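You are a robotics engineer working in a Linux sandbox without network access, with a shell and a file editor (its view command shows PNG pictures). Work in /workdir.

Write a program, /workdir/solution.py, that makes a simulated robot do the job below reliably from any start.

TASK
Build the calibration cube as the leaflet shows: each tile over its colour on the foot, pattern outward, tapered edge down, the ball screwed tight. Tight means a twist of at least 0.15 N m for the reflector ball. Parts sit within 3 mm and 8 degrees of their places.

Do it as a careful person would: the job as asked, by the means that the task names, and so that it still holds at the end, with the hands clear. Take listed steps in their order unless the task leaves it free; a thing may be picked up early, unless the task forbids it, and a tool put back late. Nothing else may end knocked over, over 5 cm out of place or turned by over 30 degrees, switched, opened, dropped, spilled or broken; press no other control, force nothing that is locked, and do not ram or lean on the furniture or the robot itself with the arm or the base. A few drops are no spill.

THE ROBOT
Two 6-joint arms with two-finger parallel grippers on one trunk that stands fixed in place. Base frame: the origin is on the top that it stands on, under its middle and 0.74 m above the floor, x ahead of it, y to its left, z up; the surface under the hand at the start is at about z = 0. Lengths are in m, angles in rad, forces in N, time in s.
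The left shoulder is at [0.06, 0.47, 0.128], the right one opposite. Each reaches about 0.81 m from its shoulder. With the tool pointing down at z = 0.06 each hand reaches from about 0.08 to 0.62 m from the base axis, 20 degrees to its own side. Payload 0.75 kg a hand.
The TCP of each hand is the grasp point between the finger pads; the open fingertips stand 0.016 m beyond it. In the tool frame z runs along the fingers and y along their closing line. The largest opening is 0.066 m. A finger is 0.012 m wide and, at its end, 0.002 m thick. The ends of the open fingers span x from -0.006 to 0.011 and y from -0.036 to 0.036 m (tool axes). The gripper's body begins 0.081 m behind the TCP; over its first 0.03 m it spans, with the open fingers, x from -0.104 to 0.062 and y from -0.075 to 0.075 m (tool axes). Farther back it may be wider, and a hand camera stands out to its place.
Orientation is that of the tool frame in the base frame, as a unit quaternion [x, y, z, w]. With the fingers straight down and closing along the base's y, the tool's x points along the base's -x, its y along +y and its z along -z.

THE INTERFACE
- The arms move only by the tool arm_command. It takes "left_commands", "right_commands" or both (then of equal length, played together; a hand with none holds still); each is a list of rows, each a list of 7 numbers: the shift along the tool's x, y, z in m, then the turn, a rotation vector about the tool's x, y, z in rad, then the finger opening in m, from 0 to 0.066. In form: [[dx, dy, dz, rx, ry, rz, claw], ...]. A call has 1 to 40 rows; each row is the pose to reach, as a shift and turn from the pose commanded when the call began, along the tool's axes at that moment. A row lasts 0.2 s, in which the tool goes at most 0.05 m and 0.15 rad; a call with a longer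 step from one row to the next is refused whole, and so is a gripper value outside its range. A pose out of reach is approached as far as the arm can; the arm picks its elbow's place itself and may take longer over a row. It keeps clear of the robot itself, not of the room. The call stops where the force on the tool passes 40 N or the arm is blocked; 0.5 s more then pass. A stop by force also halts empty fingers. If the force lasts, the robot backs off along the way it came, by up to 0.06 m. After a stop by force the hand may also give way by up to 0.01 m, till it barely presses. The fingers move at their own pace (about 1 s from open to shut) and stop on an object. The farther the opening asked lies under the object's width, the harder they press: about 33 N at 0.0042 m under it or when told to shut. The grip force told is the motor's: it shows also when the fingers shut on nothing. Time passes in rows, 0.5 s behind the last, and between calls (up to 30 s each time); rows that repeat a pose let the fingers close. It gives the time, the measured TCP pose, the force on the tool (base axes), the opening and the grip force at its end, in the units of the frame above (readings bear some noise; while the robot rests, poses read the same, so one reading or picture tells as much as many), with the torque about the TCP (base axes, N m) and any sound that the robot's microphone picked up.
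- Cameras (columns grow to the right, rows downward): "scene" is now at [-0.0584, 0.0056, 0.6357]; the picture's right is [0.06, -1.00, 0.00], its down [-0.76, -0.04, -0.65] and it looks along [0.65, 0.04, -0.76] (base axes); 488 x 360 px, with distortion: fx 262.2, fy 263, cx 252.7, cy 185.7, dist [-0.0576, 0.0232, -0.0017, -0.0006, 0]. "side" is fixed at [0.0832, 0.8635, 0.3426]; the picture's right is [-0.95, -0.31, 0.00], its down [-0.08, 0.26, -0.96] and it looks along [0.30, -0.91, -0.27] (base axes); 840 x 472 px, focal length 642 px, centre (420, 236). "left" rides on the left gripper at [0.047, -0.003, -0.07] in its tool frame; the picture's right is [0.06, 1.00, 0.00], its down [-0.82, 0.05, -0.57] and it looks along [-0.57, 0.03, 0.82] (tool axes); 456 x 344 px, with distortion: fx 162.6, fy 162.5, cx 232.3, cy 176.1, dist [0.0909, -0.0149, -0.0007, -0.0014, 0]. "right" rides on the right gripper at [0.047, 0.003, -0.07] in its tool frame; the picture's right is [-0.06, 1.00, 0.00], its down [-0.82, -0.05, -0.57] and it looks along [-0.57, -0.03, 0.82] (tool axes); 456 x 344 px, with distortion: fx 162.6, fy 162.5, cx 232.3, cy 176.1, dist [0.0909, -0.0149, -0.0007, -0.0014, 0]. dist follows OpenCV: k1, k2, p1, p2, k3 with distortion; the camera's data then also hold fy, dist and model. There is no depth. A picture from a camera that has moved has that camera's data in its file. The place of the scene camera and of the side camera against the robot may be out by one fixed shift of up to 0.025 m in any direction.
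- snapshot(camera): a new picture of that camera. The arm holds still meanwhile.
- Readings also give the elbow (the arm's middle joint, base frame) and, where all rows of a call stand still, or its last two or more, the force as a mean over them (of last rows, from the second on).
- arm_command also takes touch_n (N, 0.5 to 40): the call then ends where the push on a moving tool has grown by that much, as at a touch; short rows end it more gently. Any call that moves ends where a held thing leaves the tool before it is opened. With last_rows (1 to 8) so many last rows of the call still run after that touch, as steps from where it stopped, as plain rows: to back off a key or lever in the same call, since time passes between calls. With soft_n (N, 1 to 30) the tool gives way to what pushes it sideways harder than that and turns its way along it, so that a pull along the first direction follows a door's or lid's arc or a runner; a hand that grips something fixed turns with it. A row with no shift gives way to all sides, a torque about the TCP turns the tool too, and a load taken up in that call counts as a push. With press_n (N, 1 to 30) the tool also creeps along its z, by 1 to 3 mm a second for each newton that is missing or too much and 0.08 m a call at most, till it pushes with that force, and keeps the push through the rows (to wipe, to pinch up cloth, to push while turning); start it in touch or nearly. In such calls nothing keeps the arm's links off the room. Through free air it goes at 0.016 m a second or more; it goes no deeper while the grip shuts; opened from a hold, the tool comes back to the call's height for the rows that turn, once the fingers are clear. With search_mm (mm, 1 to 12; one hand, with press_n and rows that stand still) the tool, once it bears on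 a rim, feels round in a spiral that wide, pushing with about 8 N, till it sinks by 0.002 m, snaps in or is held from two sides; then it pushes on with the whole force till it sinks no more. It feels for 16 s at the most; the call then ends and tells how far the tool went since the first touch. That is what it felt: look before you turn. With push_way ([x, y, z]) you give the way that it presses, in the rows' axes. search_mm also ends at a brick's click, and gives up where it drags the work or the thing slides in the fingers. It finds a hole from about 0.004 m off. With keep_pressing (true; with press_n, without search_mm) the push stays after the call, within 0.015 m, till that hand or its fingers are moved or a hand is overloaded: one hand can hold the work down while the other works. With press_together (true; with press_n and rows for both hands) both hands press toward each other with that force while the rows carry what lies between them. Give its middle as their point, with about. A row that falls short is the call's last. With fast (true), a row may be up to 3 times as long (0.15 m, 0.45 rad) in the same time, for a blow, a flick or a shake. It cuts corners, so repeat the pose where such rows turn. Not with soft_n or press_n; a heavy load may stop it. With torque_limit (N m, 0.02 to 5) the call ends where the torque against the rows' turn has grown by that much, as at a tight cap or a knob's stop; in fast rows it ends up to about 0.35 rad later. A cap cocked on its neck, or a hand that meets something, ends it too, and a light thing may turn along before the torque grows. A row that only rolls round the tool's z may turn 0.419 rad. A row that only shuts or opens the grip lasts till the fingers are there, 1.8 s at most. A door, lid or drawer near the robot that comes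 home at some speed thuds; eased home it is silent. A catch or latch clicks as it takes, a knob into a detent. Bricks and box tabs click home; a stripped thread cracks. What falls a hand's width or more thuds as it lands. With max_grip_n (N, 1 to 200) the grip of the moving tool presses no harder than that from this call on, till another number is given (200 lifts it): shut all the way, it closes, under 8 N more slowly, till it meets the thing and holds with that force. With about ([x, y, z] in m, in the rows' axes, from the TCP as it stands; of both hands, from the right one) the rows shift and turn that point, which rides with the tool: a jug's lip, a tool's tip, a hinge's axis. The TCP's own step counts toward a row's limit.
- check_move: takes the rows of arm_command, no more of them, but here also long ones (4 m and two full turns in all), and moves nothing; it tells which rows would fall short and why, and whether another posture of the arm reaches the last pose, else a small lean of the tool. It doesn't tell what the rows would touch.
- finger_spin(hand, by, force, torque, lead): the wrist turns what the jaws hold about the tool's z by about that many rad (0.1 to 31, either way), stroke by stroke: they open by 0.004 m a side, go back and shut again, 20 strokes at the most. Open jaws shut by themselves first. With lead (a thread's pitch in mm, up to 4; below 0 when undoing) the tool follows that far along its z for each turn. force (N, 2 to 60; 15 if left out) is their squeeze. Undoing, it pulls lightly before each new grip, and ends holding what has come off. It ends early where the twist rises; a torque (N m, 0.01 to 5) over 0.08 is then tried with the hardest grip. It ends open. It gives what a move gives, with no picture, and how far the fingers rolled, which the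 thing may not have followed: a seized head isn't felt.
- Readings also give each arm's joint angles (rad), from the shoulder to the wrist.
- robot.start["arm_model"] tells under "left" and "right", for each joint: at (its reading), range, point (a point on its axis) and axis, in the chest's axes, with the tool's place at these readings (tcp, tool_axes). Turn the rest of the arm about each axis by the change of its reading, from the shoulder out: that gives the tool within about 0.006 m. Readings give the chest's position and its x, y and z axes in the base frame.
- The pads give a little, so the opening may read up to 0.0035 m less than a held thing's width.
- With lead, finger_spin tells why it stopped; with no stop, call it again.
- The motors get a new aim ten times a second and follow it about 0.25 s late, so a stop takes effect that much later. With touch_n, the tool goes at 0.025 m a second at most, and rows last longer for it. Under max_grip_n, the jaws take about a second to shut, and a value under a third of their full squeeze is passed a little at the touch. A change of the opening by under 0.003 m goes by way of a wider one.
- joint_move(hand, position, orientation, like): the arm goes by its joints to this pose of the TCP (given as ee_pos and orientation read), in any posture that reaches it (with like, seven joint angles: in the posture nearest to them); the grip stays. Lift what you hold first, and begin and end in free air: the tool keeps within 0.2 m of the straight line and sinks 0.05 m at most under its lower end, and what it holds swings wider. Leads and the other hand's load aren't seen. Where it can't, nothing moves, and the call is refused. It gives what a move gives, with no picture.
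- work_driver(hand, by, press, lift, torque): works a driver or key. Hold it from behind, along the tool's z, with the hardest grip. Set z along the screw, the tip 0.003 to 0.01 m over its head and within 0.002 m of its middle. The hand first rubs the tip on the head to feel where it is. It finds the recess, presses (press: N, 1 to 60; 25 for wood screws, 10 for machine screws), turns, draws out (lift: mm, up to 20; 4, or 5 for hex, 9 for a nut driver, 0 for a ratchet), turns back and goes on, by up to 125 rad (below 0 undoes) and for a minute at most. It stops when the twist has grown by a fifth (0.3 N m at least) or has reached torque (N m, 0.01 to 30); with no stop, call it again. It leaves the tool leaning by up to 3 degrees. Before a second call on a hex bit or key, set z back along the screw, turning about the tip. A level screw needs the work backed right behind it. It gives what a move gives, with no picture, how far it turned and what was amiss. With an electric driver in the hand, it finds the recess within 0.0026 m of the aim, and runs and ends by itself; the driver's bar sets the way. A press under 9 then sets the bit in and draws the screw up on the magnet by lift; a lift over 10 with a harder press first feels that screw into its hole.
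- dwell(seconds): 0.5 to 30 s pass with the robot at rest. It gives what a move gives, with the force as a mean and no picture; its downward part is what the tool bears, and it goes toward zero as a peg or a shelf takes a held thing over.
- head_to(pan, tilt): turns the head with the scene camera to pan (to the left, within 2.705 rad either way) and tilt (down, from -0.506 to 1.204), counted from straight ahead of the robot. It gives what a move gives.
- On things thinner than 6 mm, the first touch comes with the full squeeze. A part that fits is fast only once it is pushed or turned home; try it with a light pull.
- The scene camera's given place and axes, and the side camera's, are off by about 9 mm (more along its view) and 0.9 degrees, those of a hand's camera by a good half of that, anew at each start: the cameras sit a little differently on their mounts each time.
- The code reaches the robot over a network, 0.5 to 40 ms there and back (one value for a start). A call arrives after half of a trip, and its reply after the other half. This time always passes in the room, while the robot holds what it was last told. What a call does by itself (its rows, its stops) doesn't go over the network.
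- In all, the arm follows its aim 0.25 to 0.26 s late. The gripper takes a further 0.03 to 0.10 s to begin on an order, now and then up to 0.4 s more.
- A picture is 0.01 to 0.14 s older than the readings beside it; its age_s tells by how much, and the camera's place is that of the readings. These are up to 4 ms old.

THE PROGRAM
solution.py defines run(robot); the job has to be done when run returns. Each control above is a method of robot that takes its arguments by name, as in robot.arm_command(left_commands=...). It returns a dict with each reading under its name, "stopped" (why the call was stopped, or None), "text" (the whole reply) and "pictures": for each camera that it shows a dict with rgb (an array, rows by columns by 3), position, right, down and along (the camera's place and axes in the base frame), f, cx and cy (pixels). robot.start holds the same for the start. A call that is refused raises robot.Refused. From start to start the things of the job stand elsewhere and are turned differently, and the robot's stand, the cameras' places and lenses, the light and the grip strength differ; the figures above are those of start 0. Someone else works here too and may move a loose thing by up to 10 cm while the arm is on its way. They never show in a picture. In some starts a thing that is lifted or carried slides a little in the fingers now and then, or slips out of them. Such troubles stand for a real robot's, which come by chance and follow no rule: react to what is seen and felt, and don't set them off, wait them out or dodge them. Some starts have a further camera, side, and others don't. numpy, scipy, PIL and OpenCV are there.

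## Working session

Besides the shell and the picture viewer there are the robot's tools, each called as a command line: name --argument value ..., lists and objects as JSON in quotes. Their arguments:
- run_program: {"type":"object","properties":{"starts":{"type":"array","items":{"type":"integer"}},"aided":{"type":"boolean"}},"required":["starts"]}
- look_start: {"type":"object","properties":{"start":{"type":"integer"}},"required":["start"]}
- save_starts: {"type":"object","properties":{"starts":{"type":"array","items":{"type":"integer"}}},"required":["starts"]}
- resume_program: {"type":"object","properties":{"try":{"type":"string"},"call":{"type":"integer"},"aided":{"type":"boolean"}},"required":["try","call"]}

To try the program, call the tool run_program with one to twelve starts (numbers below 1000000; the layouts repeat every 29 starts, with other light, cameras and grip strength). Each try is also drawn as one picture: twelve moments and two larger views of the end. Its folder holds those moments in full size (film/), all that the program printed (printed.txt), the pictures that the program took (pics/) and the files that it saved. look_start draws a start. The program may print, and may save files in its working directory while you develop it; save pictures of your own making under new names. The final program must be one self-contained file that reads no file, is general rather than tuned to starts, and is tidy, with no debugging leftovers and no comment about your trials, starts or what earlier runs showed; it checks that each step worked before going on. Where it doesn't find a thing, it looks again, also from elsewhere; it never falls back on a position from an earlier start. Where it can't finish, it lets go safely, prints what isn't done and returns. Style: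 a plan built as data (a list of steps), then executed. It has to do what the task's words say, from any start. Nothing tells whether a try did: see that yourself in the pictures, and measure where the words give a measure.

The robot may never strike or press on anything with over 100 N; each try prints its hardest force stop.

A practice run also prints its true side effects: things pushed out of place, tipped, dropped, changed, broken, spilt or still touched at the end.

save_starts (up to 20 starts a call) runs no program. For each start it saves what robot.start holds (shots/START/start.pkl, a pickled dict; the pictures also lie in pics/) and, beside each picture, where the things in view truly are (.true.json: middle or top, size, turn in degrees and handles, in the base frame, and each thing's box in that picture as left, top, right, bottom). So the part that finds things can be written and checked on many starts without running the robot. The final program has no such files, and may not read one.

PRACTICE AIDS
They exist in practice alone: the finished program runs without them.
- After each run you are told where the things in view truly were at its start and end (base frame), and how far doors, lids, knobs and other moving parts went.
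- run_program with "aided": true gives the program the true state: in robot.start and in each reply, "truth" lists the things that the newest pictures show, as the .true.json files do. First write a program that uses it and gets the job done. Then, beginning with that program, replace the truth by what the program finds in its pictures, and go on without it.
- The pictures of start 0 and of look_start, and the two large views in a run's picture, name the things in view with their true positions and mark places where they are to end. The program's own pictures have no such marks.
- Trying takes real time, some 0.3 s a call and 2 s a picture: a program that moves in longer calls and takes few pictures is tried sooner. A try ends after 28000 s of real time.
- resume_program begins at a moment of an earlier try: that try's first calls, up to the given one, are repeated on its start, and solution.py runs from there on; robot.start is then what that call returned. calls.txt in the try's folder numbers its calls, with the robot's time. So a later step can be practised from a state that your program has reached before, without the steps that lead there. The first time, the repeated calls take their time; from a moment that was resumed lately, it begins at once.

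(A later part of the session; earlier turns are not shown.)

View /workdir/runs/010_start2/film.png

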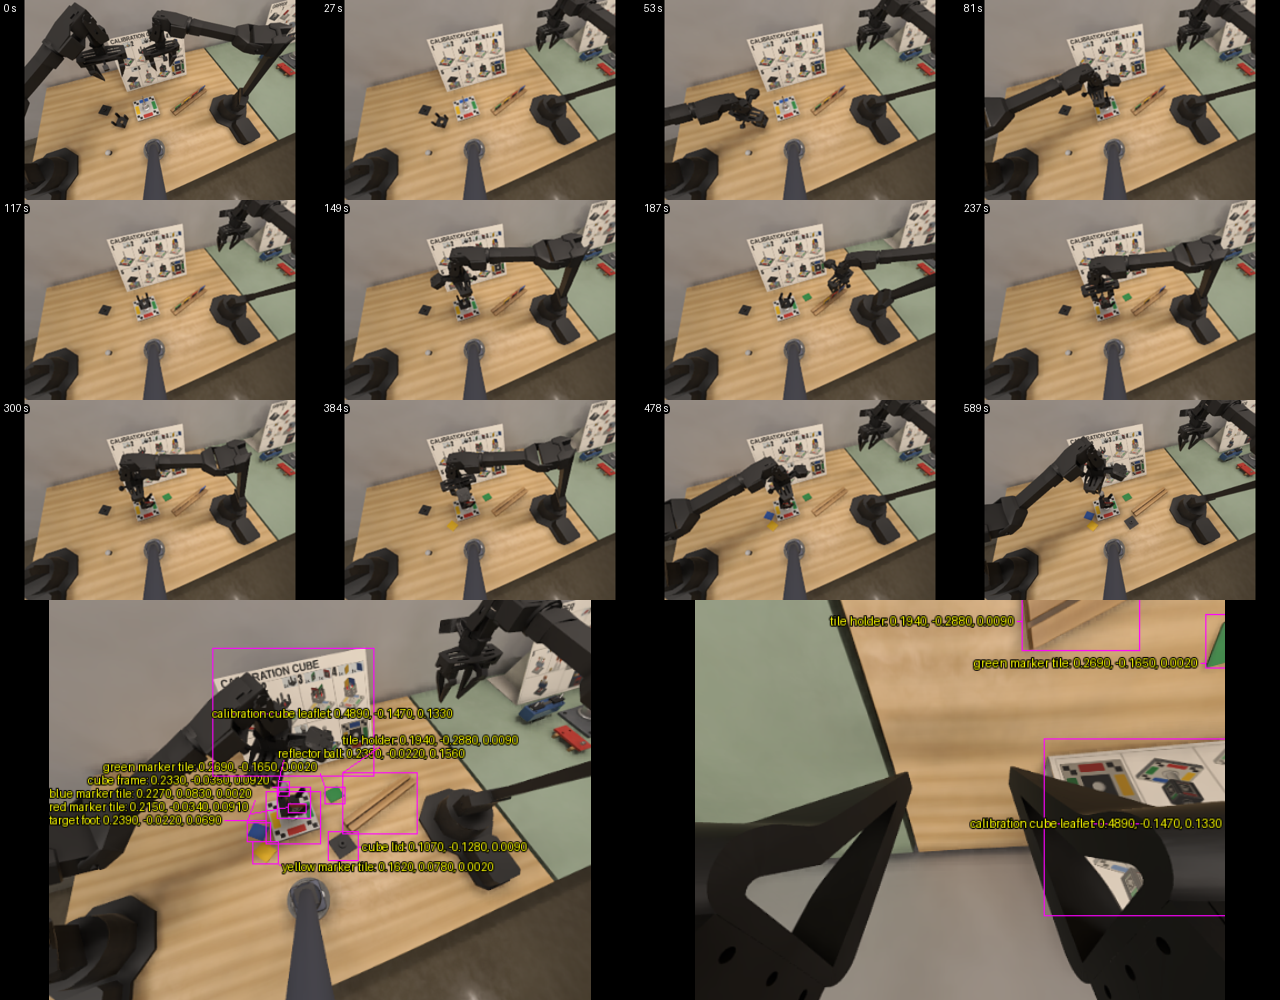

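```bash
cd /workdir; ls; ls src dev runs; wc -l src/* dev/*.py; cat src/10_geometry.py src/20_edges.py
```

```text
__pycache__
dev
pics
runs
shots
solution.py
src
start0
view
dev:
base.py
dbg.py
e_ins.py
e_kin.py
e_survey.py
e_survey2.py
fingers.py
fric.py
fric2.py
kin0.py
layouts.py
m_key.py
m_kin.py
m_kin2.py
m_tile.py
mk.sh
plot.py
rect.py
sheet.py
t1.py
vis.py

runs:
002_start1
004_start0
005_start0
005_start4
006_start4
006_start5
006_start7
007_start0
008_start1
009_start1
009_start2
009_start3
010_start2

src:
10_geometry.py
20_edges.py
30_models.py
40_arm.py
   68 src/10_geometry.py
  184 src/20_edges.py
   76 src/30_models.py
  163 src/40_arm.py
   39 dev/base.py
   31 dev/dbg.py
   95 dev/e_ins.py
   12 dev/e_kin.py
   31 dev/e_survey.py
   33 dev/e_survey2.py
   62 dev/fingers.py
   15 dev/fric.py
   15 dev/fric2.py
   22 dev/kin0.py
   14 dev/layouts.py
   21 dev/m_key.py
   17 dev/m_kin.py
   15 dev/m_kin2.py
   12 dev/m_tile.py
   15 dev/plot.py
   17 dev/rect.py
   14 dev/sheet.py
   17 dev/t1.py
   22 dev/vis.py
 1010 total
from dataclasses import dataclass, field

import cv2
import numpy as np
from scipy.spatial import ConvexHull
from scipy.spatial.transform import Rotation

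MM = 0.001
DEG = np.pi / 180


# ---------------------------------------------------------------- poses (4 x 4 matrices)

def pose(place=(0, 0, 0), axes=np.eye(3)):
    T = np.eye(4)
    T[:3, :3], T[:3, 3] = axes, place
    return T


def step(v):
    """The pose of a shift and a rotation vector."""
    return pose(v[:3], cv2.Rodrigues(np.array(v[3:6], float))[0])


def as_step(T):
    return np.r_[T[:3, 3], Rotation.from_matrix(T[:3, :3]).as_rotvec()]


def shift(x=0.0, y=0.0, z=0.0):
    return pose((x, y, z))


def turn(x=0.0, y=0.0, z=0.0):
    return step((0, 0, 0, x, y, z))


def inv(T):
    return pose(-T[:3, :3].T @ T[:3, 3], T[:3, :3].T)


def carry(T, points):
    return np.asarray(points) @ T[:3, :3].T + T[:3, 3]


def gap(start, end):
    """The shift and the turn, both in the base's axes, from one pose to another."""
    return np.r_[end[:3, 3] - start[:3, 3], cv2.Rodrigues(end[:3, :3] @ start[:3, :3].T)[0].ravel()]


def yaw_of(T):
    return np.arctan2(T[1, 0] - T[0, 1], T[0, 0] + T[1, 1])


def tilt_of(T):
    return np.arccos(np.clip(T[2, 2], -1, 1))


def wrap(angle, period=2 * np.pi):
    return (angle + period / 2) % period - period / 2


def spread(place, angle):
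    """Standard deviations of a step, from mm and degrees (one number or three of each)."""
    return np.r_[np.ones(3) * place * MM, np.ones(3) * angle * DEG]


def norm(v):
    return float(np.linalg.norm(v))


# ---------------------------------------------------------------- pictures and model fitting

PAINT = {"wood": (200, 170, 118), "white": (195, 197, 197), "black": (45, 45, 47),
         "red": (185, 55, 52), "green": (45, 140, 72), "blue": (45, 85, 175),
         "yellow": (205, 168, 35), "holder": (170, 125, 85), "ball": (150, 160, 175)}


class Picture:
    """A camera's picture, freed of lens distortion and enlarged twice."""

    def __init__(self, data):
        raw = np.asarray(data["rgb"], np.float32)
        lens = np.array([[data["f"], 0, data["cx"]], [0, data.get("fy", data["f"]), data["cy"]], [0, 0, 1]])
        self.f, self.centre = 2 * data["f"], np.array([2 * data["cx"] + 0.5, 2 * data["cy"] + 0.5])
        ideal = np.array([[self.f, 0, self.centre[0]], [0, self.f, self.centre[1]], [0, 0, 1]])
        height, width = raw.shape[:2]
        u, v = cv2.initUndistortRectifyMap(lens, np.array(data.get("dist", np.zeros(5)), float), None, ideal,
                                           (2 * width, 2 * height), cv2.CV_32FC1)
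        self.rgb = cv2.remap(raw, u, v, cv2.INTER_CUBIC, borderMode=cv2.BORDER_REPLICATE).clip(0, 255)
        self.valid = (u > 1) & (u < width - 2) & (v > 1) & (v < height - 2)
        axes = np.array([data["right"], data["down"], data["along"]], float).T
        self.stated = pose(data["position"], Rotation.from_matrix(axes).as_matrix())

    def project(self, points):
        return self.centre + self.f * points[..., :2] / np.maximum(points[..., 2:], 1e-3)

    def rays(self, pixels):
        flat = (np.asarray(pixels, float) - self.centre) / self.f
        return np.concatenate([flat, np.ones_like(flat[..., :1])], -1)

    def shows(self, pixels):
        u, v = np.round(pixels).astype(int).T
        height, width = self.valid.shape
        return (u >= 0) & (u < width) & (v >= 0) & (v < height) & self.valid[v.clip(0, height - 1), u.clip(0, width - 1)]

    def sample(self, pixels):
        pixels = np.asarray(pixels, np.float32)
        return cv2.remap(self.rgb, pixels[..., 0], pixels[..., 1], cv2.INTER_LINEAR, borderMode=cv2.BORDER_REPLICATE)


class Solid:
    """A convex piece of a model. Without a paint it only hides what lies behind it."""

    def __init__(self, corners, paint=None, traced=True):
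        self.corners, self.paint, self.traced = np.array(corners, float), paint, traced and paint is not None
        planes = ConvexHull(self.corners).equations
        self.planes = planes[np.unique(planes.round(6), axis=0, return_index=True)[1]]
        self.middle = self.corners.mean(0)
        self.radius = np.linalg.norm(self.corners - self.middle, axis=1).max()

    def moved(self, T):
        return Solid(carry(T, self.corners), self.paint, self.traced)


def cast(scene, rays):
    """Depth and colour of the first solid along each ray; a scene lists (model, pose in the camera)."""
    depth = np.full(len(rays), np.inf)
    colour = np.tile(np.array(PAINT["wood"], float), (len(rays), 1))
    length = np.linalg.norm(rays, axis=1)
    for model, T in scene:
        eye, ways = inv(T)[:3, 3], rays @ T[:3, :3]
        for solid in model:
            to = solid.middle - eye
            near = np.flatnonzero(to @ to - (ways @ to / length) ** 2 < solid.radius ** 2)
            if not len(near):
                continue
            slope = ways[near] @ solid.planes[:, :3].T
            at = -(solid.planes[:, :3] @ eye + solid.planes[:, 3]) / np.where(slope == 0, 1e-12, slope)
            enter, leave = np.where(slope < 0, at, 0).max(1), np.where(slope >= 0, at, np.inf).min(1)
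            hit = (enter < leave) & (enter < depth[near])
            depth[near[hit]] = enter[hit]
            colour[near[hit]] = PAINT.get(solid.paint, np.nan)
    return depth, colour


def outline(picture, model, T, spacing):
    """Points along the outlines of a model's solids, with their outward normals in the picture."""
    points, normals, colours = [np.zeros((0, 3))], [np.zeros((0, 2))], [np.zeros((0, 3))]
    for solid in model:
        seen = carry(T, solid.corners)
        if not solid.traced or seen[:, 2].min() < 5 * MM:
            continue
        pixels = picture.project(seen)
        ring = cv2.convexHull(pixels.astype(np.float32), returnPoints=False).ravel()
        for a, b in zip(ring, np.roll(ring, -1)):
            side = pixels[b] - pixels[a]
            length = np.hypot(*side)
            if length < 1.5:
                continue
            count = min(max(int(length / spacing), 1), 200)
            share = (np.arange(count)[:, None] + 0.5) / count
            share = share * seen[a, 2] / (share * seen[a, 2] + (1 - share) * seen[b, 2])
            points.append(solid.corners[a] + share * (solid.corners[b] - solid.corners[a]))
            normals.append(np.tile([side[1] / length, -side[0] / length], (count, 1)))
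            colours.append(np.tile(PAINT[solid.paint], (count, 1)))
    return np.vstack(points), np.vstack(normals), np.vstack(colours)


def trace(picture, scene, index, reach, spacing=4.0):
    """Looks for the visible edges of one model of a scene, up to `reach` pixels from where they should be.

    Gives the model's points, the normals, each edge's place along its normal, and whether it was found.
    """
    model, T = scene[index]
    points, normals, own = outline(picture, model, T, spacing)
    seen = carry(T, points)
    pixels = picture.project(seen)
    keep = picture.shows(pixels - 4 * normals) & picture.shows(pixels + 4 * normals)
    points, normals, own, seen, pixels = (a[keep] for a in (points, normals, own, seen, pixels))
    if not len(points):
        return points, normals, np.zeros(0), np.zeros(0, bool)
    along = normals[:, ::-1] * [1, -1]
    probes = [pixels + a * normals + b * along for a, b in ((-0.3, 0), (-3, 0), (0.6, 0), (3.5, 0), (2, 2.5), (2, -2.5))]
    depth, colour = cast(scene, picture.rays(np.vstack(probes)))
    depth, colour = depth.reshape(6, -1), colour.reshape(6, -1, 3)
    contrast = colour[2] - own
    keep = ((colour[:2] == own).all((0, 2)) & (colour[3:] == colour[2]).all((0, 2))
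            & (depth[2] > seen[:, 2] - 1.5 * MM) & (np.linalg.norm(contrast, axis=1) > 50))
    points, normals, pixels, along, contrast = (a[keep] for a in (points, normals, pixels, along, contrast))
    if not len(points):
        return points, normals, np.zeros(0), np.zeros(0, bool)
    offsets = np.arange(-reach - 3, reach + 4)
    line = pixels[:, None] + offsets[:, None] * normals[:, None]
    profile = sum(picture.sample(line + b * along[:, None]) for b in (-1.5, 0, 1.5)) / 3
    size = np.linalg.norm(contrast, axis=1)
    profile = np.einsum("ijk,ik->ij", profile, contrast / size[:, None])
    rise = profile[:, 4:] + profile[:, 3:-1] - profile[:, 1:-3] - profile[:, :-4]
    offsets, rows = offsets[2:-2], np.arange(len(points))
    peaks = (rise[:, 1:-1] >= rise[:, :-2]) & (rise[:, 1:-1] > rise[:, 2:])
    merit = peaks * np.minimum(rise[:, 1:-1], size[:, None]) / (1 + (offsets[1:-1] / reach) ** 2)
    best = merit.argmax(1) + 1
    before, top, after = rise[rows, best - 1], rise[rows, best], rise[rows, best + 1]
    found = peaks[rows, best - 1] & (top > 0.16 * size)
    fine = offsets[best] + 0.5 * (after - before) / np.maximum(2 * top - before - after, 1e-6)
    return points, normals, np.einsum("ij,ij->i", pixels, normals) + np.where(found, fine, 0), found


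@dataclass
class Fit:
    """The parameters that fit best, and for each fitted model how many of its edge points agree."""
    x: np.ndarray
    error: np.ndarray
    agreeing: list = field(default_factory=list)
    expected: list = field(default_factory=list)
    rms: float = 0.0

    def share(self, k=0):
        return self.agreeing[k] / max(self.expected[k], 1)

    def good(self, k=0, share=0.7, points=25):
        return self.share(k) >= share and self.agreeing[k] >= points


def fit(views, prior, reaches=(14, 7, 3), start=None):
    """Fits parameters x, of standard deviations `prior` about zero, so that models lie on their edges.

    views(x) lists (picture, scene, number of leading models of that scene that are fitted).
    """
    x = np.zeros(len(prior)) if start is None else np.array(start, float)
    prior = np.r_[prior, 0.3]
    x = np.r_[x, 0.0]                   # the last parameter is the blur's spread of bright over dark, in pixels
    for reach in reaches:
        edges = [(v, k, *trace(picture, scene, k, reach, 4.0 if reach < 10 else 6.0))
                 for v, (picture, scene, count) in enumerate(views(x[:-1])) for k in range(count)]
        found = np.concatenate([edge[5] for edge in edges])

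        def misses(x):
            shown = views(x[:-1])
            return np.concatenate([np.einsum("ij,ij->i", shown[v][0].project(carry(shown[v][1][k][1], points)), normals) - at
                                   for v, k, points, normals, at, _ in edges]) + x[-1]

        slopes = np.array([misses(x + d) - misses(x) for d in np.diag(prior * 1e-3)]).T * 1e3
        for scale in np.geomspace(max(reach * 0.7, 1.2), max(reach * 0.2, 0.7), 6):
            miss = misses(x)
            weight = found / (1 + (miss / scale) ** 2) ** 2 / scale ** 2
            certainty = slopes.T @ (slopes * weight[:, None]) + np.eye(len(x))
            x = x - prior * np.linalg.solve(certainty, slopes.T @ (weight * miss) + x / prior)
    miss = misses(x)
    agree = found & (np.abs(miss) < 1.3)
    parts = np.split(agree, np.cumsum([len(edge[5]) for edge in edges])[:-1])
    return Fit(x[:-1], (prior * np.sqrt(np.diag(np.linalg.inv(certainty))))[:-1], [int(p.sum()) for p in parts],
               [len(p) for p in parts], float(np.sqrt(np.mean(miss[agree] ** 2))) if agree.any() else 0.0)
```

```bash
cd /workdir; cat src/30_models.py src/40_arm.py
```

```text
# ---------------------------------------------------------------- the parts (sizes in mm)

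def box(x, y, z, paint=None, traced=True):
    return Solid(np.array([(a, b, c) for a in x for b in y for c in z]) * MM, paint, traced)


def cylinder(radius, z, paint=None, sides=24, traced=True):
    around = np.arange(sides) * 2 * np.pi / sides
    return Solid(np.array([(radius * np.cos(a), radius * np.sin(a), c) for a in around for c in z]) * MM, paint, traced)


def four_times(solids):
    return [solid.moved(turn(z=k * np.pi / 2)) for k in range(4) for solid in solids]


COLOURS = ("blue", "yellow", "red", "green")        # anticlockwise round the foot, from its x axis


def foot_model():
    top, ink = 14, (14, 14.02)
    model = [box((-65, 65), (-65, 65), (top - 0.02, top), "white", traced=False),
             box((-64.9, 64.9), (-64.9, 64.9), (0, top - 0.1)), cylinder(20, (top, 19)), cylinder(14, (19, 60)),
             box((-8, 8), (-8, 8), (60, 69)), cylinder(3.3, (69, 139), sides=8)]
    for k, colour in enumerate(COLOURS):
        model.append(box((39, 59.8), (-26, 26), ink, colour).moved(turn(z=k * np.pi / 2)))
    for x in (-46.8, 46.8):
        for y in (-46.8, 46.8):
            model += [box((x, x + side), (y, y + side), ink, "black") for side in (-13, 13)]
    return model


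def frame_model():
    posts = [((22.1, 29.3), (22.1, 29.3)), ((27.3, 29.3), (18.6, 22.1)), ((18.6, 22.1), (27.3, 29.3)),
             ((20.7, 22.7), (18.6, 22.1)), ((18.6, 22.1), (20.7, 22.7))]
    return four_times([box(x, y, (6, 56), "black") for x, y in posts] + [box((8.4, 29.3), (-29.3, 29.3), (0, 6), "black")])


def lid_model():
    return [box((-29.3, 29.3), (-29.3, 29.3), (4, 9), "black"), box((-19.7, 19.7), (-19.7, 19.7), (0, 4), "black"),
            cylinder(11, (9, 19), "black")]


def ball_model():
    k = np.arange(200) + 0.5
    up, around = 1 - k / 100, k * np.pi * (3 - np.sqrt(5))
    globe = np.c_[np.sqrt(1 - up ** 2) * np.cos(around), np.sqrt(1 - up ** 2) * np.sin(around), up]
    nut = np.vstack([cylinder(10.9, (0.4, 11)).corners, cylinder(5, (0, 14)).corners])
    return [Solid((globe * 12.6 + [0, 0, 25.5]) * MM, "ball"), Solid(nut, "black")]


def tile_model(colour):
    """A tile standing on its tapered edge, with its pattern toward +x."""
    body = np.vstack([box((-2, 2), (-21.5, 21.5), (2.3, 50)).corners, box((-0.8, 0.8), (-20.4, 20.4), (0, 1)).corners])
    return [Solid(body, colour), box((2, 2.02), (-18.1, 18.1), (3.4, 39.6), "white"),
            box((2.02, 2.04), (-14.8, 14.8), (6.7, 36.3), "black"), box((2.04, 2.06), (-10.5, 10.5), (11, 32))]


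def finger_model(opening):
    """The ends of the two fingers in the tool frame, with the rest of them as mere cover."""
    ends = np.array([(8.92, -0.1, 16), (-0.89, -0.1, 16), (8.92, 1.68, 16), (-0.89, 1.68, 16)])
    roots = np.array([(15.1, 2.9, -14), (-11.68, 2.9, -14), (15.1, 14.45, -14), (-11.68, 14.45, -14)])
    far = ends + 2.2 * (roots - ends)
    model = []
    for side in (-1, 1):
        def placed(points):
            return (np.array(points) * MM + [0, opening / 2, 0]) * [1, side, 1]
        model += [Solid(placed([*ends, *roots]), "black"), Solid(placed([*roots + [0, 0, 0.1], *far])),
                  Solid(placed([(x, y, z) for x, z in ((17, -30), (34, -45), (2, -45), (27, -58)) for y in (6, 30)]))]
    return model


FOOT, FRAME, LID, BALL = foot_model(), frame_model(), lid_model(), ball_model()
HOLDER = [box((side * 2.3, side * 22), (-135, 135), (0, 18), "holder", traced=False) for side in (-1, 1)]
TILES = {colour: tile_model(colour) for colour in COLOURS}


# ---------------------------------------------------------------- the arms

DOWN = turn(y=np.pi)                    # fingers straight down, camera on the robot's side
WIDE = 0.066
PAD = shift(0.004, 0, 0.014)            # where the fingertips pinch, in the tool frame
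MOUNT = {"left": step(np.r_[np.array([48, -2.7, -70]) * MM, np.array([-28.08, -26.46, 83.6]) * DEG]),
         "right": step(np.r_[np.array([48, 2.7, -70]) * MM, np.array([-26.88, -28.55, 90.18]) * DEG])}
DEAD_BAND = np.array([3.5, 14, -8, 3, 3, 3]) * 1e-3       # of each joint, from its friction (rad)
SHAKE = (1.3, 1.3, -1.15, -1.15, 1, 1, -0.9, -0.9, 0.8, 0.8, -0.65, -0.65, 0)
JOINTS = [0, 1, 3, 4, 5, 6]


class Trouble(Exception):
    """A step did not work."""


class Arm:
    """One arm with its gripper and camera. It learns from its pictures how far its readings are out."""

    def __init__(self, robot, side):
        self.robot, self.side = robot, side
        model = robot.start["arm_model"][side]
        chest = pose(robot.start["chest position"], np.array(robot.start["chest axes"]).T)
        self.zero, self.limits = np.array(model["at"])[JOINTS], np.array(model["range"])[JOINTS]
        self.points = carry(chest, model["point"])[JOINTS]
        self.axes = np.array(model["axis"])[JOINTS] @ chest[:3, :3].T
        self.axes /= np.linalg.norm(self.axes, axis=1)[:, None]
        self.home = chest @ pose(model["tcp"], Rotation.from_matrix(np.array(model["tool_axes"]).T).as_matrix())
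        self.shoulder = self.points[1]
        self.mount = MOUNT[side]
        self.bias = np.zeros(9)         # an offset of each joint, then a shift of the whole arm
        self.doubt = np.diag(np.r_[np.array([0.7, 0.7, 0.7, 2.5, 2.5, 3]) * DEG, np.array([8, 8, 4]) * MM] ** 2)
        self.opening, self.held = WIDE, None
        self.note(robot.start)
        self.aim, self.trust = self.joints, 0

    def forward(self, joints):
        """The tool's pose as the motors read it, and its Jacobian."""
        T, points, axes = np.eye(4), [], []
        for point, axis, angle in zip(self.points, self.axes, joints - self.zero):
            points.append(T[:3, :3] @ point + T[:3, 3])
            axes.append(T[:3, :3] @ axis)
            spin = cv2.Rodrigues(axis * angle)[0]
            T = T @ pose(point - spin @ point, spin)
        T = T @ self.home
        return T, np.vstack([np.cross(axes, T[:3, 3] - points).T, np.transpose(axes)])

    def tool_at(self, joints):
        return shift(*self.bias[6:]) @ self.forward(joints + self.bias[:6])[0]

    @property
    def tool(self):
        return self.tool_at(self.joints)

    @property
    def camera(self):
        return self.tool @ self.mount

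    def learn(self, tool):
        """Takes in a sighting of the tool's true pose (a Kalman filter)."""
        self.doubt = self.doubt + np.diag(np.r_[np.full(6, 0.03 * DEG), np.full(3, 0.4 * MM)] ** 2)
        slopes = np.c_[self.forward(self.joints + self.bias[:6])[1], np.eye(6)[:, :3]]
        gain = self.doubt @ slopes.T @ np.linalg.inv(slopes @ self.doubt @ slopes.T + np.diag(spread(0.25, 0.12) ** 2))
        self.bias = self.bias + gain @ gap(self.tool, tool)
        self.doubt = self.doubt - gain @ slopes @ self.doubt

    def solve(self, read, joints):
        """Joint angles near the given ones at which the motors read this pose, or None."""
        for _ in range(25):
            T, jacobian = self.forward(joints)
            miss = gap(T, read)
            if norm(miss) < 1e-6:
                return joints
            change = np.linalg.solve(jacobian.T @ jacobian + 1e-6 * np.eye(6), jacobian.T @ miss)
            joints = joints + change / max(1, 2 * np.abs(change).max())
        return None

    def posture(self, tool, near=None):
        """Elbow-up joint angles that truly give this tool pose, or None."""
        tool = shift(*-self.bias[6:]) @ tool
        wrist = carry(tool, (0, 0, -0.2)) - self.shoulder
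        if not 0.15 < norm(wrist) < 0.608:
            return None
        if near is None:
            was = carry(self.home, (0, 0, -0.2)) - self.shoulder
            swing = wrap(np.arctan2(wrist[1], wrist[0]) - np.arctan2(was[1], was[0])) * np.sign(self.axes[0, 2])
            seed = np.array([self.zero[0] + swing, 0.2, 1.4, 0, 1.5, 0])
            seed[5] = as_step(inv(self.forward(seed)[0]) @ tool)[3:] @ self.home[:3, :3].T @ self.axes[5]
        joints = self.solve(tool, seed if near is None else near + self.bias[:6])
        if joints is None:
            return None
        joints = joints - self.bias[:6]
        joints[5] = wrap(joints[5])
        inside = (joints > self.limits[:, 0] + 0.02) & (joints < self.limits[:, 1] - 0.02)
        return joints if inside.all() and abs(joints[3]) < 1.9 and joints[4] > 0.15 else None

    def line(self, joints, target):
        """Postures along a straight line of the tool, or None."""
        start = self.tool_at(joints)
        way = gap(start, target)
        count = int(max(norm(way[:3]) / 0.02, norm(way[3:]) / 0.2)) + 1
        path = []
        for part in np.outer(np.arange(1, count + 1) / count, way):
            joints = self.posture(pose(start[:3, 3] + part[:3], turn(*part[3:])[:3, :3] @ start[:3, :3]), joints)
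            if joints is None:
                return None
            path.append(joints)
        return path

    def note(self, reply):
        side = self.side
        read = pose(reply[side + "_ee_pos"], Rotation.from_quat(reply[side + "_orientation"]).as_matrix())
        joints = np.array(reply[side + "_joint angles"])[JOINTS]
        solved = self.solve(read, joints)
        self.joints = joints if solved is None else solved
        self.width, self.reply = reply[side + "_width"], reply

    def send(self, path, **options):
        """Runs the aim through these postures, one a row; tells why it stopped, if it did."""
        for first in range(0, len(path), 40):
            part, origin = path[first:first + 40], inv(self.forward(self.aim)[0])
            rows = [[*map(float, as_step(origin @ self.forward(joints)[0])), self.opening] for joints in part]
            self.note(self.robot.arm_command(**{self.side + "_commands": rows}, **options))
            if self.reply["stopped"]:
                self.aim, self.trust = self.joints, 0
                return self.reply["stopped"]
            self.aim = part[-1]
        return None

    def follow(self, postures, pace=0.03, settle=False, **options):
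        """Moves through the postures. To settle, a dying shake of the aim works the joints' friction off."""
        path = []
        for start, end in zip([self.aim, *postures], postures):
            middle = (start + end) / 2
            speed = self.forward(middle)[1] @ (end - start)
            count = int(max(norm(speed[:3]) / pace, norm(speed[3:]) / 0.11, np.abs(end - start).max() / 0.11)) + 1
            path += list(np.linspace(start, end, count + 1)[1:])
        if np.abs(path[-1] - self.joints).max() > 0.25:
            self.trust = min(self.trust, 1)
        stopped = self.send(path + [path[-1] + size * DEAD_BAND for size in SHAKE if settle], **options)
        if settle and not stopped and settle != "in touch":
            self.trust = min(self.trust + 1, 3)
            self.aim = self.aim + (self.joints - self.aim) / self.trust
        return stopped

    def go(self, target, **options):
        """Moves the tool along a straight line."""
        path = self.line(self.aim, target)
        if path is None:
            raise Trouble(f"the {self.side} arm cannot reach {target[:3, 3].round(3)}")
        return self.follow(path, **options)

    def grip(self, opening, **options):
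        self.opening = float(np.clip(opening, 0, WIDE))
        self.send([self.aim], **options)

    def look(self):
        return Picture(self.robot.snapshot(camera=self.side)["pictures"][self.side])

    def fingers(self):
        return finger_model(self.width), inv(self.mount)
```

```bash
cd /workdir; cat dev/e_ins.py dev/dbg.py dev/mk.sh dev/vis.py dev/sheet.py dev/layouts.py
```

```text
@dataclass(eq=False)
class Part:
    name: str
    model: list
    seat: np.ndarray
    pose: np.ndarray = None
    hold: np.ndarray = None
def pinch(p,yaw,lean=0): return shift(*np.array(p)*MM)@turn(z=yaw)@turn(y=lean)@DOWN@inv(PAD)
class Job:
    def __init__(s,robot):
        s.robot=robot; s.L,s.R=Arm(robot,'left'),Arm(robot,'right'); TR={t['name']:t for t in robot.start['truth']}
        s.foot=true_pose(TR['target foot'])@turn(z=np.pi/2); s.built=[]
        s.frame=Part('frame',FRAME,shift(z=.06),true_pose(TR['cube frame']))
        s.lid=Part('lid',LID,shift(z=.052),true_pose(TR['cube lid']))
        s.ball=Part('ball',BALL,shift(z=.071),true_pose(TR['reflector ball']))
        s.tiles={c:Part(c,TILES[c],turn(z=k*np.pi/2)@shift(.025,0,.006),true_pose(TR[c+' marker tile'])@turn(z=-np.pi/2)) for k,c in enumerate(COLOURS)}
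        s.holder=true_pose(TR['tile holder'])@turn(z=-np.pi/2)
    def travel(s,arm,T,z=0.2,**k):
        a=arm.tool; up=shift(z=max(0,z-a[2,3]))@a
        path=(arm.line(arm.aim,up) or [])
        top=arm.posture(shift(z=max(0,z-T[2,3]))@T)
        if top is None: top=arm.posture(T)
        arm.follow(path+[top]+arm.line(top,T),**k)
    def park(s,arm): s.travel(arm,shift(0.32,0.5*np.sign(arm.shoulder[1]),0.24)@DOWN)
    def calib(s,arm):
        s.travel(arm,shift(0.25,0.3*np.sign(arm.shoulder[1]),0.24)@DOWN)
        pic=arm.look(); m=finger_model(arm.width)
        r=fit(lambda x:[(pic,[(m,inv(MOUNT[arm.side]@step(x)))],1)],spread((4,4,6),0.5),(40,25,14,7,3)); arm.mount=MOUNT[arm.side]@step(r.x)
        for yaw,lean,z in ((0,0,.2),(90,0,.2),(90,25,.2)):
            T=s.foot@shift(z=z)@turn(z=-np.sign(arm.shoulder[1])*yaw*DEG)@turn(y=-lean*DEG)@DOWN
            if arm.posture(T) is None: continue
            s.travel(arm,T); s.sight(arm,True)
        s.park(arm)
    def sight(s,arm,wide=False):
        pic=arm.look(); part=arm.held; fr=s.frame in s.built
        def views(x):
            C=inv(arm.tool@step(x[:6])@arm.mount); sc=[(FOOT,C@s.foot)]
            if part: sc.append((part.model,inv(arm.mount)@PAD@step(x[6:12])@inv(PAD)@part.hold))
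            if fr:
                F=C@s.frame.pose@step(x[12:18]); sc.append((FRAME,F)); n=len(sc); sc+=[(p.model,F@p.seat) for p in s.built if p is not s.frame]
            else: n=len(sc)
            return [(pic,sc+[arm.fingers()],n)]
        r=fit(views,np.r_[spread(8,3) if wide else spread(2,0.7),spread((3,.5,4),(1.5,3,1)),spread((.5,.5,1),(.5,.5,2))],(40,25,14,7,3) if wide else (20,12,7,3))
        if r.good(0,.6): arm.learn(arm.tool@step(r.x[:6]))
        if part: part.hold=PAD@step(r.x[6:12])@inv(PAD)@part.hold
        if fr: s.frame.pose=s.frame.pose@step(r.x[12:18])
    def locate(s,arm,part,prior,reaches):
        pic=arm.look(); C=inv(arm.camera); T=part.pose
        extra=(lambda x:[(HOLDER,C@T@step(x)@inv(T0)@s.holder)]) if part.name in COLOURS else (lambda x:[]); T0=shift(*-np.r_[0,0,0])@part.first
        r=fit(lambda x:[(pic,[(part.model,C@T@step(x)),arm.fingers(),*extra(x)],1)],prior,reaches); part.pose=T@step(r.x)
    def pick(s,arm,part,G,opening):
        part.first=part.pose; arm.opening=opening
        s.travel(arm,shift(z=0.07)@part.pose@G); s.locate(arm,part,spread((10,10,4),(1,1,3)),(40,25,14,7,3))
        arm.go(shift(z=0.04)@part.pose@G,settle=True); s.locate(arm,part,spread(2,.7),(14,7,3))
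        arm.go(part.pose@G,pace=0.01,settle=True); s.locate(arm,part,spread(1.5,.5),(14,7,3)); print('at',pp(inv(part.pose@G)@arm.tool))
        arm.go(part.pose@G,settle=True); print('at',pp(inv(part.pose@G)@arm.tool))
        arm.grip(0); part.hold=inv(arm.tool)@part.pose; arm.held=part; print('width',arm.width)
        arm.go(shift(z=0.03)@arm.tool,pace=0.005)
    def align(s,arm,part,goal,tol):
        for k in range(6):
            arm.go(goal()@inv(part.hold),pace=0.01,settle=True); s.sight(arm)
            miss=gap(goal(),arm.tool@part.hold); print('align',mmdeg(miss),'hold',pp(inv(PAD)@part.hold@DOWN)[:3],truth_of(part.name))
            if norm(miss[:2])<tol and norm(miss[3:])<1*DEG: return
    def lower(s,arm,part,goal,heights):
        for h in heights:
            st=arm.go(shift(z=h*MM)@goal@inv(part.hold),pace=0.002,settle='in touch'); pre=gap(goal,arm.tool@part.hold); s.sight(arm)
            print('lower',h,st,'read',mmdeg(pre),'seen',mmdeg(gap(goal,arm.tool@part.hold)),'F',arm.reply[arm.side+'_wrist_force'],truth_of(part.name),arm.reply.get('sound'),[l for l in arm.reply['text'].split('\n') if 'ound' in l or 'click' in l])
    def release(s,arm,part,opening):
        arm.go(arm.tool,settle='in touch'); arm.grip(opening); print(arm.reply['text'][-200:]); arm.held=None; s.built.append(part)
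        arm.go(shift(z=0.03)@arm.tool,pace=0.005); 
def run(robot):
    J=Job(robot); L,R=J.L,J.R; J.park(L); J.park(R); J.calib(L); J.calib(R)
    # frame
    p=J.frame; k=round(wrap(-yaw_of(p.pose))/(np.pi/2)); p.pose=p.pose@turn(z=k*np.pi/2)
    J.pick(L,p,pinch((-24,0,26),0),WIDE); goal=J.foot@p.seat@turn(z=-np.pi/2)
    J.travel(L,shift(z=.1)@goal@inv(p.hold),z=.21); J.align(L,p,lambda:shift(z=.087)@goal,1.2*MM); J.align(L,p,lambda:shift(z=.014)@goal,.5*MM)
    J.lower(L,p,goal,(5,0,-8)); p.pose=J.foot@p.seat; J.release(L,p,WIDE); L.go(shift(z=.05)@L.tool); J.sight(L); print('frame',pp(inv(J.foot)@p.pose),truth_of('frame')); J.park(L)
    for c in ('green','red','yellow','blue'):
        p=J.tiles[c]; goal=lambda:J.frame.pose@p.seat
        G=pinch((0,0,30),np.pi); print('=====',c)
        J.pick(R,p,G,0.053); J.travel(R,shift(z=.085)@goal()@inv(p.hold),z=.21); J.sight(R)
        J.align(R,p,lambda:shift(z=.055)@goal(),.5*MM); J.lower(R,p,goal(),(45,35,25)); J.release(R,p,0.053); J.sight(R); print(truth_of(c,'frame'))
    J.park(R)
    p=J.lid; k=round(wrap(-yaw_of(p.pose))/(np.pi/2)); p.pose=p.pose@turn(z=k*np.pi/2); print('===== lid')
    J.pick(L,p,pinch((0,0,12.5),0),0.036); goal=lambda:J.frame.pose@p.seat@turn(z=-np.pi/2)
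    J.travel(L,shift(z=.045)@goal()@inv(p.hold),z=.2); J.align(L,p,lambda:shift(z=.033)@goal(),.6*MM); J.align(L,p,lambda:shift(z=.009)@goal(),.5*MM)
    J.lower(L,p,goal(),(0,-8)); J.release(L,p,0.036); J.sight(L); print(truth_of('lid','frame'))
    p=J.ball; p.pose=shift(*p.pose[:3,3]); print('===== ball')
    J.pick(L,p,pinch((0,0,7),0)@shift(x=0.003),0.04); goal=lambda:J.foot@shift(z=.131)@turn(z=-np.pi/2)
    J.travel(L,shift(z=.03)@goal()@inv(p.hold),z=.2); J.align(L,p,lambda:shift(z=.012)@goal(),.5*MM)
    J.lower(L,p,goal(),(4,-4))
    for k in range(3):
        r=robot.finger_spin(hand='left',by=25,lead=1,torque=0.25,force=20); print(r['text']); L.note(r); L.aim=L.joints; L.opening=L.width; L.held=None; L.look(); print(truth_of('ball','lid'))
    L.grip(0.04); L.go(shift(z=.05)@L.tool); J.park(L)

import pickle as _pk, time as _time
np.set_printoptions(precision=2, suppress=True, linewidth=190)
_N=[0]; _LAST={}
def mmdeg(v): return np.r_[v[:3]*1000,np.degrees(v[3:6])]
def pp(T): return mmdeg(as_step(T))
def keep(robot,cam,name,**extra):
    r=robot.snapshot(camera=cam); p=r['pictures'][cam]
    n=f"s{_N[0]:03d}_{name}_{cam}"; _N[0]+=1
    cv2.imwrite(n+'.png',np.asarray(p['rgb'])[...,::-1]); _pk.dump(dict(pic=dict(p),truth=r.get('truth'),**extra),open(n+'.pkl','wb'))
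    _LAST['truth']={t['name']:t for t in r.get('truth') or []}; _LAST['name']=n
    return Picture(p)
def _look(arm):
    return keep(arm.robot,arm.side,arm.held.name.split()[0] if arm.held else 'look',tool=arm.tool,width=arm.width,mount=arm.mount,hold=arm.held and arm.held.hold)
Arm.look=_look
def true_pose(t): return shift(*t['centre'][:2],t['foot_top_z'][0])@turn(z=t['yaw']*DEG)
def overlay(pic,scene,count,tag=''):
    im=(255*(pic.rgb[...,::-1]/255)**0.7).astype(np.uint8)
    for k in range(count):
        P,n,at,ok=trace(pic,scene,k,3)
        uv=pic.project(carry(scene[k][1],P)); m=np.abs((uv*n).sum(1)-at)
        for p,o,e in zip(uv,ok,m):
            cv2.circle(im,tuple(int(round(c*16)) for c in p),14,(0,255,0) if o and e<1.3 else (0,0,255) if not o else (255,0,255),-1,cv2.LINE_AA,4)
    cv2.imwrite('o'+_LAST.get('name','s')[1:]+tag+'.jpg',im,[1,92])
_fit=fit
def fit(views,prior,*a,**k):
    t=_time.process_time(); r=_fit(views,prior,*a,**k); overlay(*views(r.x)[-1])
    print('   fit',_LAST.get('name'),[f'{a}/{b}' for a,b in zip(r.agreeing,r.expected)],*[mmdeg(r.x[i:i+6]) for i in range(0,len(r.x)-5,6)],f'{_time.process_time()-t:.1f}s')
    return r
def truth_of(*names):
    return '; '.join(f"{n}: {t['centre']} yaw {t['yaw']} tilt {t['tilt']} z {t['foot_top_z']}" for n,t in _LAST['truth'].items() if any(k in n for k in names))
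#!/bin/bash
# build solution.py from src + debug helpers + an experiment
cd /workdir; cat src/[1-9]*.py dev/dbg.py "$@" > solution.py; python3 -m py_compile solution.py
import glob,pickle,os,sys,time,json
_src=''.join(open(f).read() for f in sorted(glob.glob('/workdir/src/[1-9]*.py')))
exec(compile(_src,'/workdir/view/_all.py','exec'),globals()); open('/workdir/view/_all.py','w').write(_src)
sys.path.insert(0,'/workdir/dev')
from sheet import sheet
np.set_printoptions(precision=3,suppress=True,linewidth=190)
def loadp(f):
    d=pickle.load(open(f,'rb')); return Picture(d['pic']),d
def ee(r,h): return pose(r[h+'_ee_pos'],Rotation.from_quat(r[h+'_orientation']).as_matrix())
def mmdeg(v): return np.r_[v[:3]*1000,np.degrees(v[3:6])]
def draw(pic,scene,count=1,zoom=1,gamma=0.7,crop=None,reach=3):
    im=(255*(pic.rgb[...,::-1]/255)**gamma).astype(np.uint8)
    im=cv2.resize(im,None,fx=zoom,fy=zoom,interpolation=cv2.INTER_CUBIC); allp=[]
    for k in range(count):
        P,n,at,ok=trace(pic,scene,k,reach)
        uv=pic.project(carry(scene[k][1],P)); m=np.abs((uv*n).sum(1)-at); allp.append(uv)
        for p,o,e in zip(uv,ok,m):
            cv2.circle(im,tuple(int(round(((c+.5)*zoom-.5)*16)) for c in p),int(16*max(1,zoom*.5)),(0,255,0) if o and e<1.3 else (0,0,255) if not o else (255,0,255),-1,cv2.LINE_AA,4)
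    if crop is True:
        a=np.vstack(allp); crop=(*(a.min(0)-25).clip(0),*(a.max(0)+25)) if len(a) else None
    if crop is not None: im=im[int(crop[1]*zoom):int(crop[3]*zoom),int(crop[0]*zoom):int(crop[2]*zoom)]
    return im
import sys,cv2,numpy as np
def sheet(files,out,cols=3,scale=1.0,labels=None):
    ims=[cv2.imread(f) if isinstance(f,str) else f for f in files]
    ims=[cv2.resize(i,None,fx=scale,fy=scale,interpolation=cv2.INTER_CUBIC if scale>1 else cv2.INTER_AREA) for i in ims]
    h=max(i.shape[0] for i in ims); w=max(i.shape[1] for i in ims)
    rows=(len(ims)+cols-1)//cols
    S=np.zeros((rows*h,cols*w,3),np.uint8)
    for k,i in enumerate(ims):
        r,c=divmod(k,cols); S[r*h:r*h+i.shape[0],c*w:c*w+i.shape[1]]=i
        lab=labels[k] if labels else (files[k][-24:] if isinstance(files[k],str) else str(k))
        cv2.putText(S,lab,(c*w+3,r*h+12),cv2.FONT_HERSHEY_SIMPLEX,0.4,(0,255,255),1)
    cv2.imwrite(out,S)
if __name__=='__main__':
    sheet(sys.argv[4:],sys.argv[1],int(sys.argv[2]),float(sys.argv[3]))
import json,glob,pickle,numpy as np
for s in range(40):
    T={}
    for f in glob.glob(f'shots/{s}/pics/*.true.json'):
        for t in json.load(open(f))['things']: T[t['name']]=t
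    st=pickle.load(open(f'shots/{s}/start.pkl','rb'))
    o=f"{s:2d} "
    for n in ['target foot','cube frame','cube lid','reflector ball','tile holder','calibration cube leaflet']:
        t=T.get(n)
        o+=f"{n.split()[-1][:4]}({t['centre'][0]:.2f},{t['centre'][1]:+.2f},{t['yaw']:4.0f}) " if t else n+' none '
    o+=' '+''.join(c[0] for c in sorted(['red','green','blue','yellow'],key=lambda c:T[c+' marker tile']['centre'][1]))
    o+=' '+' '.join(f"{T[c+' marker tile']['yaw']:.0f}" for c in ['red','green','blue','yellow'])
    o+=' side' if 'side' in st['pictures'] else ''
    print(o)
```

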